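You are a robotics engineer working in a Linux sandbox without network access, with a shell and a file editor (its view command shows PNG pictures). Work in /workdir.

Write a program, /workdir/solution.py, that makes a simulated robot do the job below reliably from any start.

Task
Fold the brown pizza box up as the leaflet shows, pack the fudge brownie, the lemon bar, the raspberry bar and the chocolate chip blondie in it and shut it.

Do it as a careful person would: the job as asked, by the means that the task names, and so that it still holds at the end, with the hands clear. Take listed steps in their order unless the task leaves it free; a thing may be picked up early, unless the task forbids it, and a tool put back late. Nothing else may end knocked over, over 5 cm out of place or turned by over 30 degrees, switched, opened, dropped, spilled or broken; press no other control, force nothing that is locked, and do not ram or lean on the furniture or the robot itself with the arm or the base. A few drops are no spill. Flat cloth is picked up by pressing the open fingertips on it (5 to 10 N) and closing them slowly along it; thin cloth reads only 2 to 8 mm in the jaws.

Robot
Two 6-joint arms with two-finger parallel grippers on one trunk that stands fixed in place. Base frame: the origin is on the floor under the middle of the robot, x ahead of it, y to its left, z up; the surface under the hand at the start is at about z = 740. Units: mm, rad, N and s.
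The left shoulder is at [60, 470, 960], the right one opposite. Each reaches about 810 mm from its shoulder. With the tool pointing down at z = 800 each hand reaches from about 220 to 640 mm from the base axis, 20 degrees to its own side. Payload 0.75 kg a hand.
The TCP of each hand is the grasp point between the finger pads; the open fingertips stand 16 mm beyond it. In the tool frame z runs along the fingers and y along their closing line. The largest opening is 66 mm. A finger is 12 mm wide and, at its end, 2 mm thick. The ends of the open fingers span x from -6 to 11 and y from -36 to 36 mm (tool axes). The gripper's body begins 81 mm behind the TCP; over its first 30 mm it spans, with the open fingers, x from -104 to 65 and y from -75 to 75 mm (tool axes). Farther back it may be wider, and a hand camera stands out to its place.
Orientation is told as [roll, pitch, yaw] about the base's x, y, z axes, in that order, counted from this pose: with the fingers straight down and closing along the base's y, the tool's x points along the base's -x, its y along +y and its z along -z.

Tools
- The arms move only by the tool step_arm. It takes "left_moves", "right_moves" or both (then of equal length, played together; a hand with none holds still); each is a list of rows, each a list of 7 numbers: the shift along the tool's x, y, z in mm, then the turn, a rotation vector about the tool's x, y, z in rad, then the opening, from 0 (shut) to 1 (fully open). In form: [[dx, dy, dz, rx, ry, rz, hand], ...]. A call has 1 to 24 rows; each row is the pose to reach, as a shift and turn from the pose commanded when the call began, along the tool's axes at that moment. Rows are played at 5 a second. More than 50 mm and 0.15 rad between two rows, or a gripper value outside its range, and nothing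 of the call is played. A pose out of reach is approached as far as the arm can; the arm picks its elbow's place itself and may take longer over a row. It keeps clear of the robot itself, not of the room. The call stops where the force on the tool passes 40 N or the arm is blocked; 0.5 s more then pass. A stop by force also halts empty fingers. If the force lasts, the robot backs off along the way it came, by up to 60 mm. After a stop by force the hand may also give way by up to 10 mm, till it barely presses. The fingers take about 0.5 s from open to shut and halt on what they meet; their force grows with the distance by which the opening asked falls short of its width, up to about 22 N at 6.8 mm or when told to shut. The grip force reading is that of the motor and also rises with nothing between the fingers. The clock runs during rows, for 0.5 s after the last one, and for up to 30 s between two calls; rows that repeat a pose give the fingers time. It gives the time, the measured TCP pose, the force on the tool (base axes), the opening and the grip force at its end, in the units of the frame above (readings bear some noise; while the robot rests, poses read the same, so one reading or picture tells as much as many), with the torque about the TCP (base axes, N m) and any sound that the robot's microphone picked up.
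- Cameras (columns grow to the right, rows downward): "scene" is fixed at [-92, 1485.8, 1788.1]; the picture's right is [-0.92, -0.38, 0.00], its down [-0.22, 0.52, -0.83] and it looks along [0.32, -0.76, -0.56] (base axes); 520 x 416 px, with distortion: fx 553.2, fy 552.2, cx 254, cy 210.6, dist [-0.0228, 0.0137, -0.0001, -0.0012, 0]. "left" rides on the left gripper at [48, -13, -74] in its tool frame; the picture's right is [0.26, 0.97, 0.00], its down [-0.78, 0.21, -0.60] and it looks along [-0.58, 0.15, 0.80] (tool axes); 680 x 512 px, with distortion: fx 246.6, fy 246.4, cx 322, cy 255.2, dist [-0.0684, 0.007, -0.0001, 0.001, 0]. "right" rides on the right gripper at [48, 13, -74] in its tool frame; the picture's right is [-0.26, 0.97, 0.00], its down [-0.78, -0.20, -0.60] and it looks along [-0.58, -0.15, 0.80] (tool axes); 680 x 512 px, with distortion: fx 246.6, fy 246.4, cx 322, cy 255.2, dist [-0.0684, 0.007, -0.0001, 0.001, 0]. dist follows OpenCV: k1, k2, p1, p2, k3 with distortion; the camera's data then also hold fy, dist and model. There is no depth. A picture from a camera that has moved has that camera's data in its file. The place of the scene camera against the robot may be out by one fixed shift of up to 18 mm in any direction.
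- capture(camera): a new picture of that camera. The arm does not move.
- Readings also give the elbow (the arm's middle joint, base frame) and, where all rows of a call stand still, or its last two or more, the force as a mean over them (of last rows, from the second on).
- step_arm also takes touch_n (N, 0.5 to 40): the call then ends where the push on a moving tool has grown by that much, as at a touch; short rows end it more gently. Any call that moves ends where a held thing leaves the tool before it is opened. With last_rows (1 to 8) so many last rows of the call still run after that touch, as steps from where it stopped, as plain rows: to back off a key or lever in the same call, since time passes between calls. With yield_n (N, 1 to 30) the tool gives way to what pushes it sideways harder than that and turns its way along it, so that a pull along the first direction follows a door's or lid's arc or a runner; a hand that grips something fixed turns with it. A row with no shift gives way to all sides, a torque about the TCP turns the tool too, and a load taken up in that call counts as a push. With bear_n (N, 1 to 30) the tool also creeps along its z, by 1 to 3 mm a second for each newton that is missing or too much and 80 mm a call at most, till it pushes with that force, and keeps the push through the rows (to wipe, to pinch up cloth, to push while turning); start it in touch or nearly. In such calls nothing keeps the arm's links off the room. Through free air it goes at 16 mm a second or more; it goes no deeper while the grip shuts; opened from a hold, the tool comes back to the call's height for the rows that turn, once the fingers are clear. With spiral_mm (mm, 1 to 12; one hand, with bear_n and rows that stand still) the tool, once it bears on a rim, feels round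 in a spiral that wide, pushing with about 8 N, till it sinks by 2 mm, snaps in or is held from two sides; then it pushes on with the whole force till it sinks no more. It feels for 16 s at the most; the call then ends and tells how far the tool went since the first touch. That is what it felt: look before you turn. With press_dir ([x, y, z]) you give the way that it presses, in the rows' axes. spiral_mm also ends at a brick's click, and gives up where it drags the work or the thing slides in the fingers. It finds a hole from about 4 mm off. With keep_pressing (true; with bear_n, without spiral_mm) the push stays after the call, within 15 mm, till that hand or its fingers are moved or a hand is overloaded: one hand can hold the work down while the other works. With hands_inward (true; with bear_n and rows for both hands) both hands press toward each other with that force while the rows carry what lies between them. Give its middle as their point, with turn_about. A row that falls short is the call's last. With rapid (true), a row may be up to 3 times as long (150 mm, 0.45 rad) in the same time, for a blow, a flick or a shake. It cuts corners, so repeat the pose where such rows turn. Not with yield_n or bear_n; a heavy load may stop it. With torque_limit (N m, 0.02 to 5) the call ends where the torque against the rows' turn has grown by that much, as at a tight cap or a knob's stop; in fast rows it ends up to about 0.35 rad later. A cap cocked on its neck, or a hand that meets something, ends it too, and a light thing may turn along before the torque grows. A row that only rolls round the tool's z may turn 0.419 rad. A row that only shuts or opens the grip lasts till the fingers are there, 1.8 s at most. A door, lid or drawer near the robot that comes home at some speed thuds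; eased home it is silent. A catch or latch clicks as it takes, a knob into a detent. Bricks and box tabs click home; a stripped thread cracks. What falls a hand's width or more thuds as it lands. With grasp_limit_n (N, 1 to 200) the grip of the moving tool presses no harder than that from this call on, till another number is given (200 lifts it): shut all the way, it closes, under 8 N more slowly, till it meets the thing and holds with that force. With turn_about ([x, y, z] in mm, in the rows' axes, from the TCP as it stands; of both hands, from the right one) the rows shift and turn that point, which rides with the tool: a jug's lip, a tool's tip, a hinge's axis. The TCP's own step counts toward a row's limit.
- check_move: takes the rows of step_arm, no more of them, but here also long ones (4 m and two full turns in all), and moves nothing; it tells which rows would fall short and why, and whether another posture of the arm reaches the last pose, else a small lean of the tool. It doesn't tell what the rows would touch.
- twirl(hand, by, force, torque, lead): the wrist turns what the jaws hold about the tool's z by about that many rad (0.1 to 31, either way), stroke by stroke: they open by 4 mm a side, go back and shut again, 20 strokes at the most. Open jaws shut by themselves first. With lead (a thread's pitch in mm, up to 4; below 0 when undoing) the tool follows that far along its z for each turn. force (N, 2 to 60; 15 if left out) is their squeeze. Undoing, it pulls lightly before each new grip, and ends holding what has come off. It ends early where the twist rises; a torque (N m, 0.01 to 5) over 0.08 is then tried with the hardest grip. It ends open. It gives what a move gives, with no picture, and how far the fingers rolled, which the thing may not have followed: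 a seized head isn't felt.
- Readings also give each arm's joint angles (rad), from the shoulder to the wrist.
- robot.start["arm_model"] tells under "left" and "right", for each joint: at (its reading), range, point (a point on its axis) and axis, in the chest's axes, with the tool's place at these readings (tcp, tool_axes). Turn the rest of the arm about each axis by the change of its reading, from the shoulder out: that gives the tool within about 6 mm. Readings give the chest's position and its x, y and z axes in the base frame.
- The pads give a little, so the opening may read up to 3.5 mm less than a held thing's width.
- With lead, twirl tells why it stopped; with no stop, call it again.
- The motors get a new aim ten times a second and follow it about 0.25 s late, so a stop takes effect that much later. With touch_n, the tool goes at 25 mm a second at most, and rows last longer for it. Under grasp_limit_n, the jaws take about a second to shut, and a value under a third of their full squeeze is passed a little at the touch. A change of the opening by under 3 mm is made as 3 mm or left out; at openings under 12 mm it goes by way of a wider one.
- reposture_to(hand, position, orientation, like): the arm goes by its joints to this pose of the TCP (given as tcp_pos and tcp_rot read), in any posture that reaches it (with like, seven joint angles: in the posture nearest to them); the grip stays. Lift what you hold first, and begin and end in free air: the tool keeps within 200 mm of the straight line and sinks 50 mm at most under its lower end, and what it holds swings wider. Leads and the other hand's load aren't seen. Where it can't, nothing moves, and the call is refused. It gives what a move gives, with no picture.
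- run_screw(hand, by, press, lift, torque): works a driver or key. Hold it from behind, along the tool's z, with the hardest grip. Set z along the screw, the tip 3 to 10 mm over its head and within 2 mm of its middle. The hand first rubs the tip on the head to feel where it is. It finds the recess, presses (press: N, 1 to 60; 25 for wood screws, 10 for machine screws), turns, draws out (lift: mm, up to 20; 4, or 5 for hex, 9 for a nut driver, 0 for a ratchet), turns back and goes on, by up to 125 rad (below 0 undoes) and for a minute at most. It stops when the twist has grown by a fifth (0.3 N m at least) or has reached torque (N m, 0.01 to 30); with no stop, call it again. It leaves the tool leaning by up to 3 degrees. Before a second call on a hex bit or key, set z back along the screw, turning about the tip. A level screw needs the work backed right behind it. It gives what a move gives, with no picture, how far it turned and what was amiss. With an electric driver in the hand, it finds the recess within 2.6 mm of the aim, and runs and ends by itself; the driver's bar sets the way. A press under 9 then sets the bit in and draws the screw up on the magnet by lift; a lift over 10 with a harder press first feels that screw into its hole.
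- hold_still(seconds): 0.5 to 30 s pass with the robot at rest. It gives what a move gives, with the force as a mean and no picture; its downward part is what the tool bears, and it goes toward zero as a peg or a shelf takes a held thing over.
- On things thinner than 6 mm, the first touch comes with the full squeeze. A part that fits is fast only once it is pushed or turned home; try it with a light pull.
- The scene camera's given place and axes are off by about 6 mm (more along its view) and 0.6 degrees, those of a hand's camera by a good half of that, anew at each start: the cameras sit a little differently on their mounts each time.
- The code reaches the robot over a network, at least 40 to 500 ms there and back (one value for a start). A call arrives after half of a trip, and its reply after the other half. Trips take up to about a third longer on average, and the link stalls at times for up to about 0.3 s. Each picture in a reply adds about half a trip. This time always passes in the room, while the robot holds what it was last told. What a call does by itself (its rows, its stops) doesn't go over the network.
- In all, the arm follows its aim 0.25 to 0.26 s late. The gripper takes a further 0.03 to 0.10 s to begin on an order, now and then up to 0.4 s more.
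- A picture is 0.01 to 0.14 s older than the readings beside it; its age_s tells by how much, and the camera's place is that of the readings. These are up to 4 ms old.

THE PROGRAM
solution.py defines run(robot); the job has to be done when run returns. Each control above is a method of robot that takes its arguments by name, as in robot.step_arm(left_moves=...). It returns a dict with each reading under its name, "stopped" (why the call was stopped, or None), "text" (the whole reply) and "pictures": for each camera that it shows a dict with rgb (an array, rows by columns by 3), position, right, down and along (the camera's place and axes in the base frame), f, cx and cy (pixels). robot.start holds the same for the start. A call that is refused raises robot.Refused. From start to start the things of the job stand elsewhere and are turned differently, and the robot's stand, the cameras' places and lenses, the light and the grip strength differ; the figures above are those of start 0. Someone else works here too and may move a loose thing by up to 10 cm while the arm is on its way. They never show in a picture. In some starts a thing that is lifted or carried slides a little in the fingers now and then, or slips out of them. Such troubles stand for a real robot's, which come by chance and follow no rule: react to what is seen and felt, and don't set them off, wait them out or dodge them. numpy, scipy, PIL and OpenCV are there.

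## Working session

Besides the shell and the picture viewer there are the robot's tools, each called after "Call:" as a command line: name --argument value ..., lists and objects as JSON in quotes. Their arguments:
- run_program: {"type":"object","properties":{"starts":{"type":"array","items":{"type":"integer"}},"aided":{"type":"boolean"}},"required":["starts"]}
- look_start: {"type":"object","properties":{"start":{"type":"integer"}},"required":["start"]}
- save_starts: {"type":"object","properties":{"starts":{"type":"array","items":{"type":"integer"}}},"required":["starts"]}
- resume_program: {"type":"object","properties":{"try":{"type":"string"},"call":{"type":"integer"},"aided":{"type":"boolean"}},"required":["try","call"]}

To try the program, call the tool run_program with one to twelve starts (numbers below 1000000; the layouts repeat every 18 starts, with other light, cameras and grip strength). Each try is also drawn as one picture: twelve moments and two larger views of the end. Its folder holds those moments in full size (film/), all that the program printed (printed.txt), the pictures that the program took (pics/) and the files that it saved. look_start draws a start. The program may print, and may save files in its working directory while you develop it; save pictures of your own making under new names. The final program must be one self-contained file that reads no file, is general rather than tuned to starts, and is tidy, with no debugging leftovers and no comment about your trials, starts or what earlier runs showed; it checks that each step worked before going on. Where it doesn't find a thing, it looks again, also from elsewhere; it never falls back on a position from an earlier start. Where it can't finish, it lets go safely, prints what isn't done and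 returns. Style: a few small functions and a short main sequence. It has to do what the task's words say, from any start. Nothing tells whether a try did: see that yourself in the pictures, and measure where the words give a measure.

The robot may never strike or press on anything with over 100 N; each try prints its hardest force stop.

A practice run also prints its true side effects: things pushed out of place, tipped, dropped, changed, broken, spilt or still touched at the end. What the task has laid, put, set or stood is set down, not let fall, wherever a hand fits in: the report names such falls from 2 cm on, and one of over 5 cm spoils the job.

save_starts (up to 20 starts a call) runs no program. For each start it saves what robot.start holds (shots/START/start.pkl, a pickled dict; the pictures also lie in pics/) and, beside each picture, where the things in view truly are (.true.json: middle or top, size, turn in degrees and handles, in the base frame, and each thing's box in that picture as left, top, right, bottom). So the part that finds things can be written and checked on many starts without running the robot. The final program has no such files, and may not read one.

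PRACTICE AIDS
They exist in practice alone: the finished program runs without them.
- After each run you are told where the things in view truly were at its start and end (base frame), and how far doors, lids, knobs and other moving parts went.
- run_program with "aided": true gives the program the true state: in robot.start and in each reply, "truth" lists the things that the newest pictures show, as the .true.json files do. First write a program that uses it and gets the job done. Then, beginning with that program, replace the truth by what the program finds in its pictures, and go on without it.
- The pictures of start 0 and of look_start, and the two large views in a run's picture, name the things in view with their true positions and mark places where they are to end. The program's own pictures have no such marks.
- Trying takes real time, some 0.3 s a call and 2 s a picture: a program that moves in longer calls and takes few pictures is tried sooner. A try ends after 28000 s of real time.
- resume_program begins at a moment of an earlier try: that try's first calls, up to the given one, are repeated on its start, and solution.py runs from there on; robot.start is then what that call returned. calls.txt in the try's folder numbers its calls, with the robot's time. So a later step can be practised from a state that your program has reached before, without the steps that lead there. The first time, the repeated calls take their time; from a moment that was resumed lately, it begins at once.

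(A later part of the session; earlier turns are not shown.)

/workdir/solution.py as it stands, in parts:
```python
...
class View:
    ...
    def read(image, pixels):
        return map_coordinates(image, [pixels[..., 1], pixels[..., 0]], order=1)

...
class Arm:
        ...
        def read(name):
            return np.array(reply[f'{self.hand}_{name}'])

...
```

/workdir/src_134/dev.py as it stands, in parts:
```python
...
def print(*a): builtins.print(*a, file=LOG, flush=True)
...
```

View /workdir/runs/134_start61/film.png

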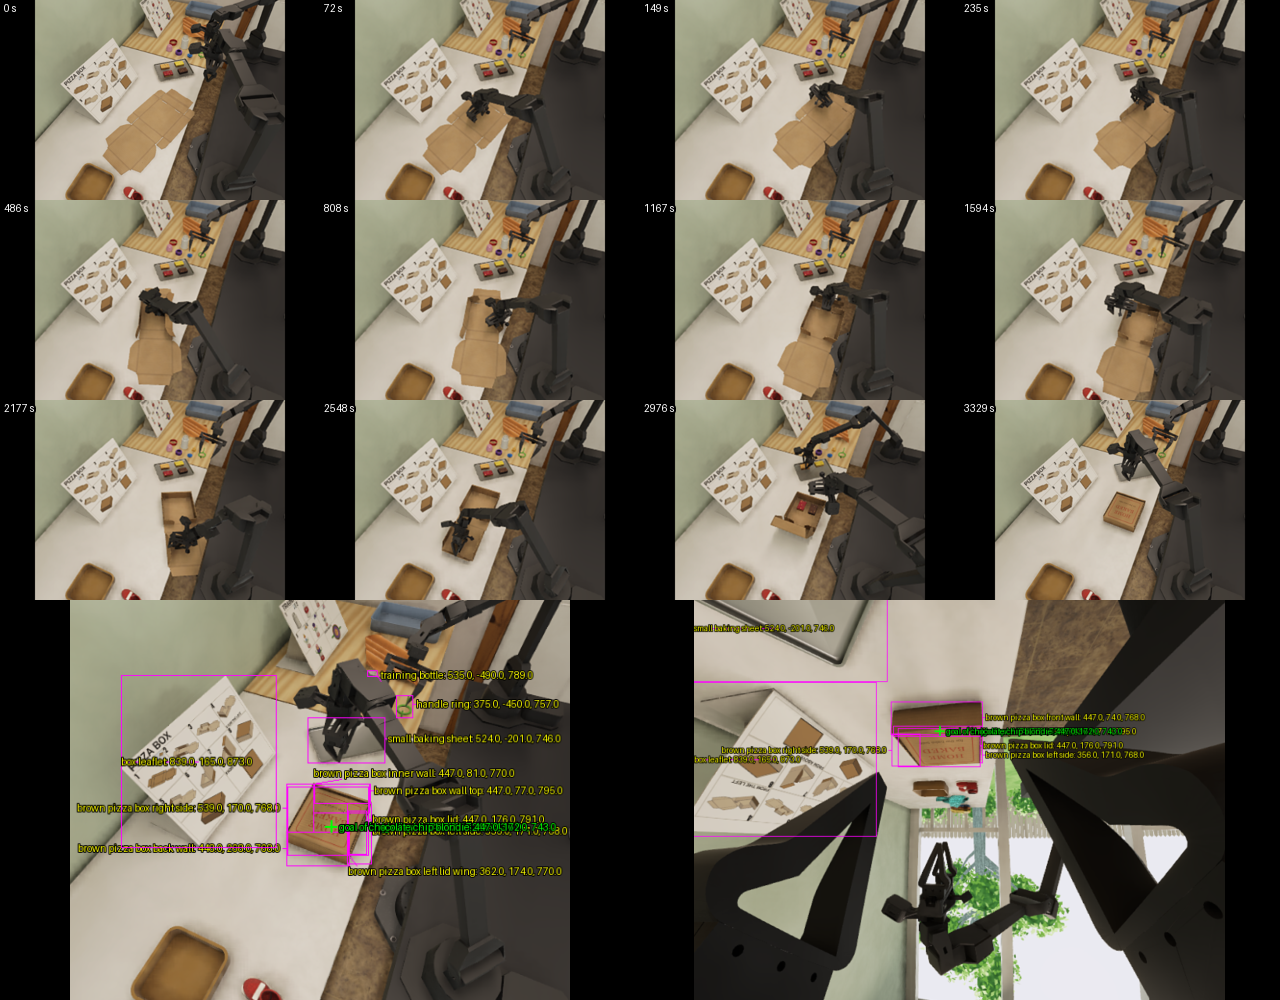

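```bash
cd /workdir && cat > t42.py <<'EOF'
import glob, os, json, numpy as np
from PIL import Image, ImageDraw
tiles = []
for d in sorted(glob.glob('runs/134_start*')):
    ns = sorted(int(os.path.basename(f).split('_')[0]) for f in glob.glob(d + '/pics/*_left.png'))
    last = ns[-1]; before = max(n for n in ns if n < last - 30)
    row = []
    for n in (before, last):
        f = [g for g in glob.glob(d + '/pics/*_left.png') if int(os.path.basename(g).split('_')[0]) == n][0]
        im = Image.open(f).convert('RGB').crop((170, 60, 490, 330)); ImageDraw.Draw(im).text((4, 4), f'{d[-2:]} call {n}', fill=(255, 0, 255)); row.append(im)
    tiles += row
W = Image.new('RGB', (320 * 6, 270 * 4))
for i, t in enumerate(tiles): W.paste(t, (320 * (i % 6), 270 * (i // 6)))
W.save('check_134.png')
EOF
python t42.py
```

```text
(no output)
```

View /workdir/check_134.png

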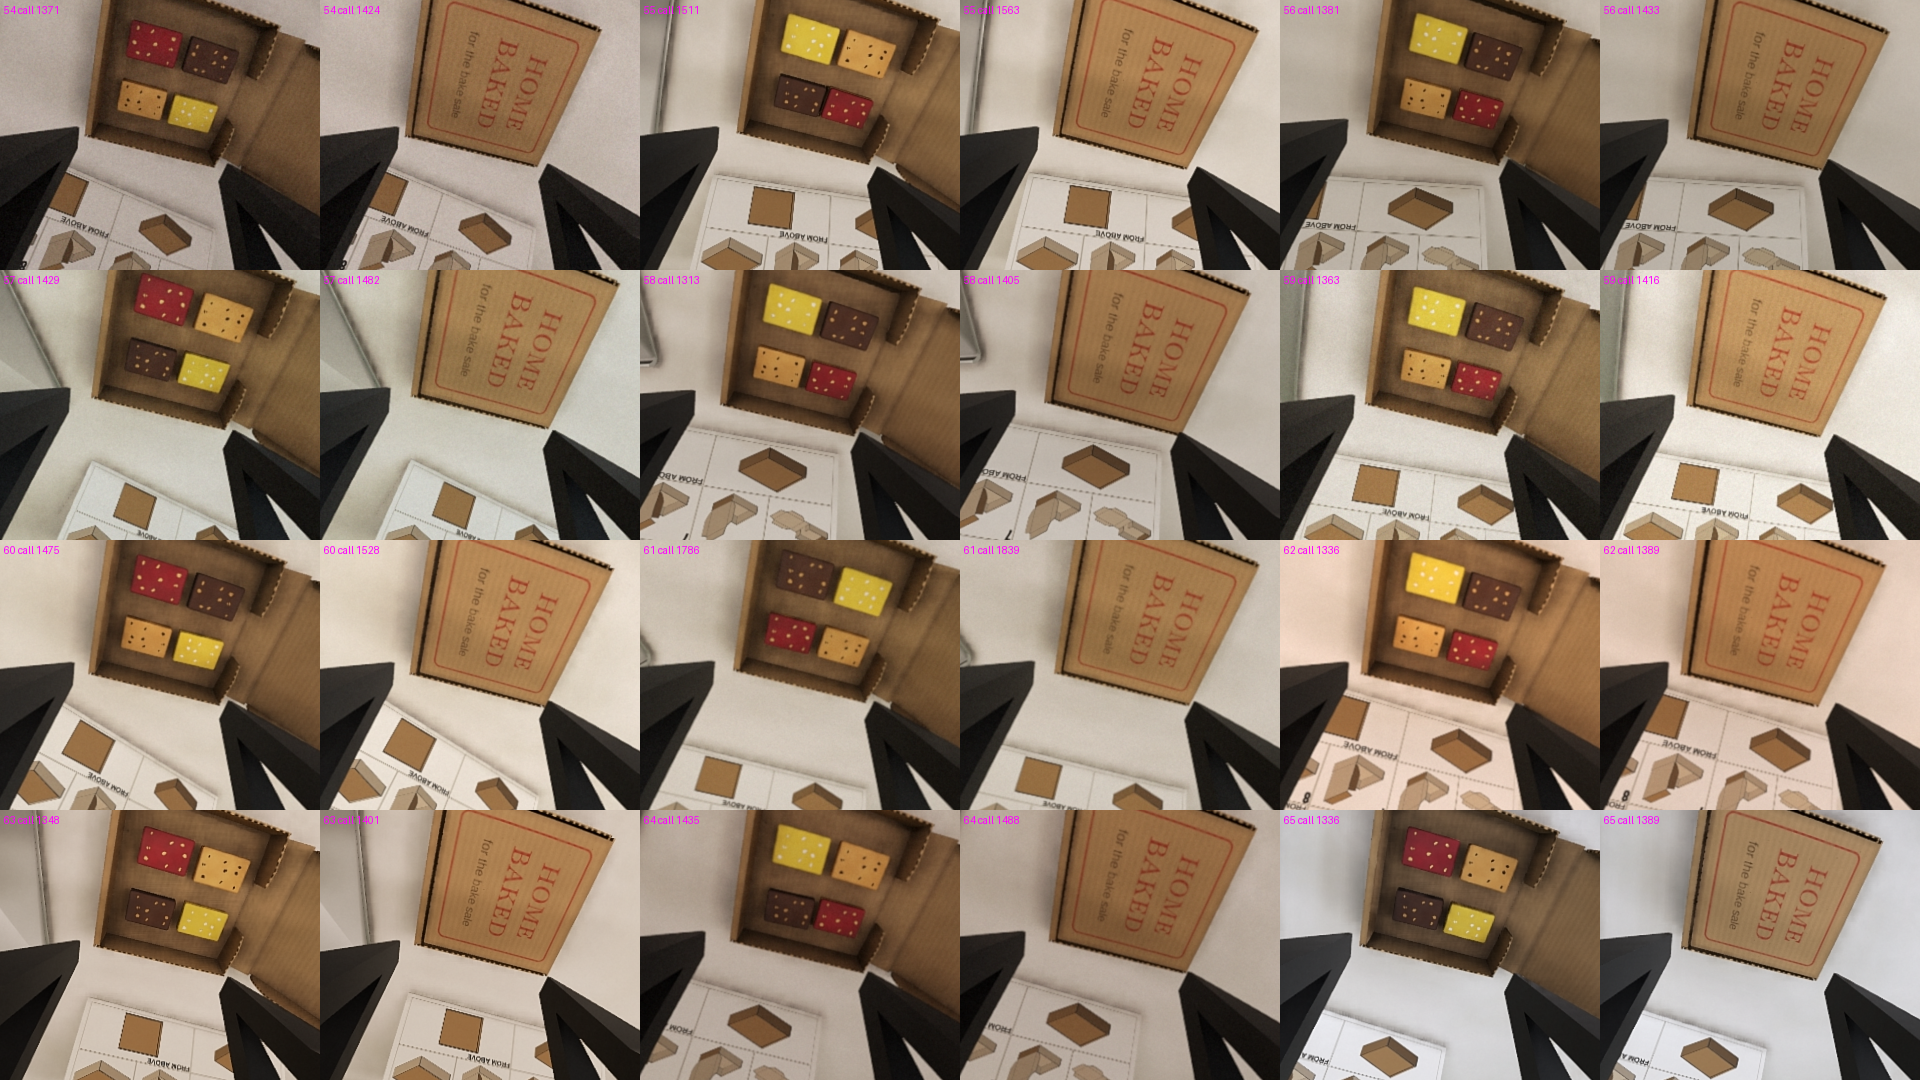

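```bash
cd /workdir && cut -d' ' -f4- runs/134_start*/calls.txt | sort | uniq -c | sort -rn | head; echo; tail -95 runs/134_start58/calls.txt | awk '{print $4}' | uniq -c | tr '\n' ' ' | tr -s ' '; echo; tail -56 runs/134_start59/calls.txt | awk '{print $4}' | uniq -c | tr '\n' ' ' | tr -s ' '; echo; for d in runs/134_start*; do echo -n "${d: -2}:$(grep -c hold_still $d/calls.txt) "; done; echo; grep -n -i -E "trial|debug|earlier|start [0-9]|run [0-9]|todo|pickle|open\(|truth" solution.py; python - <<'EOF'
import ast, re
s = open('/workdir/solution.py').read(); t = ast.parse(s)
names = [n.name for n in ast.walk(t) if isinstance(n, (ast.FunctionDef, ast.ClassDef))] + [x.id for n in t.body if isinstance(n, ast.Assign) for g in n.targets for x in ast.walk(g) if isinstance(x, ast.Name)]
print('unused:', [n for n in names if len(re.findall(r'\b' + n + r'\b', s)) < 2 and not n.startswith('__')])
EOF
cmp solution.py runs/134_start65/solution.py && echo "solution.py is the tried file"
```

```text
  13332 step_arm
   2152 capture
   1186 reposture_to
    249 hold_still

 1 reposture_to 2 step_arm 2 capture 1 reposture_to 3 step_arm 1 reposture_to 21 step_arm 1 capture 18 step_arm 1 capture 18 step_arm 1 capture 12 step_arm 1 hold_still 4 step_arm 1 reposture_to 1 step_arm 1 hold_still 1 step_arm 4 capture 
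 2 step_arm 2 capture 1 reposture_to 3 step_arm 1 reposture_to 21 step_arm 1 capture 12 step_arm 1 hold_still 4 step_arm 1 reposture_to 1 step_arm 1 hold_still 1 step_arm 4 capture 
54:21 55:21 56:20 57:22 58:20 59:22 60:22 61:22 62:20 63:19 64:21 65:19 
unused: []
solution.py is the tried file
```

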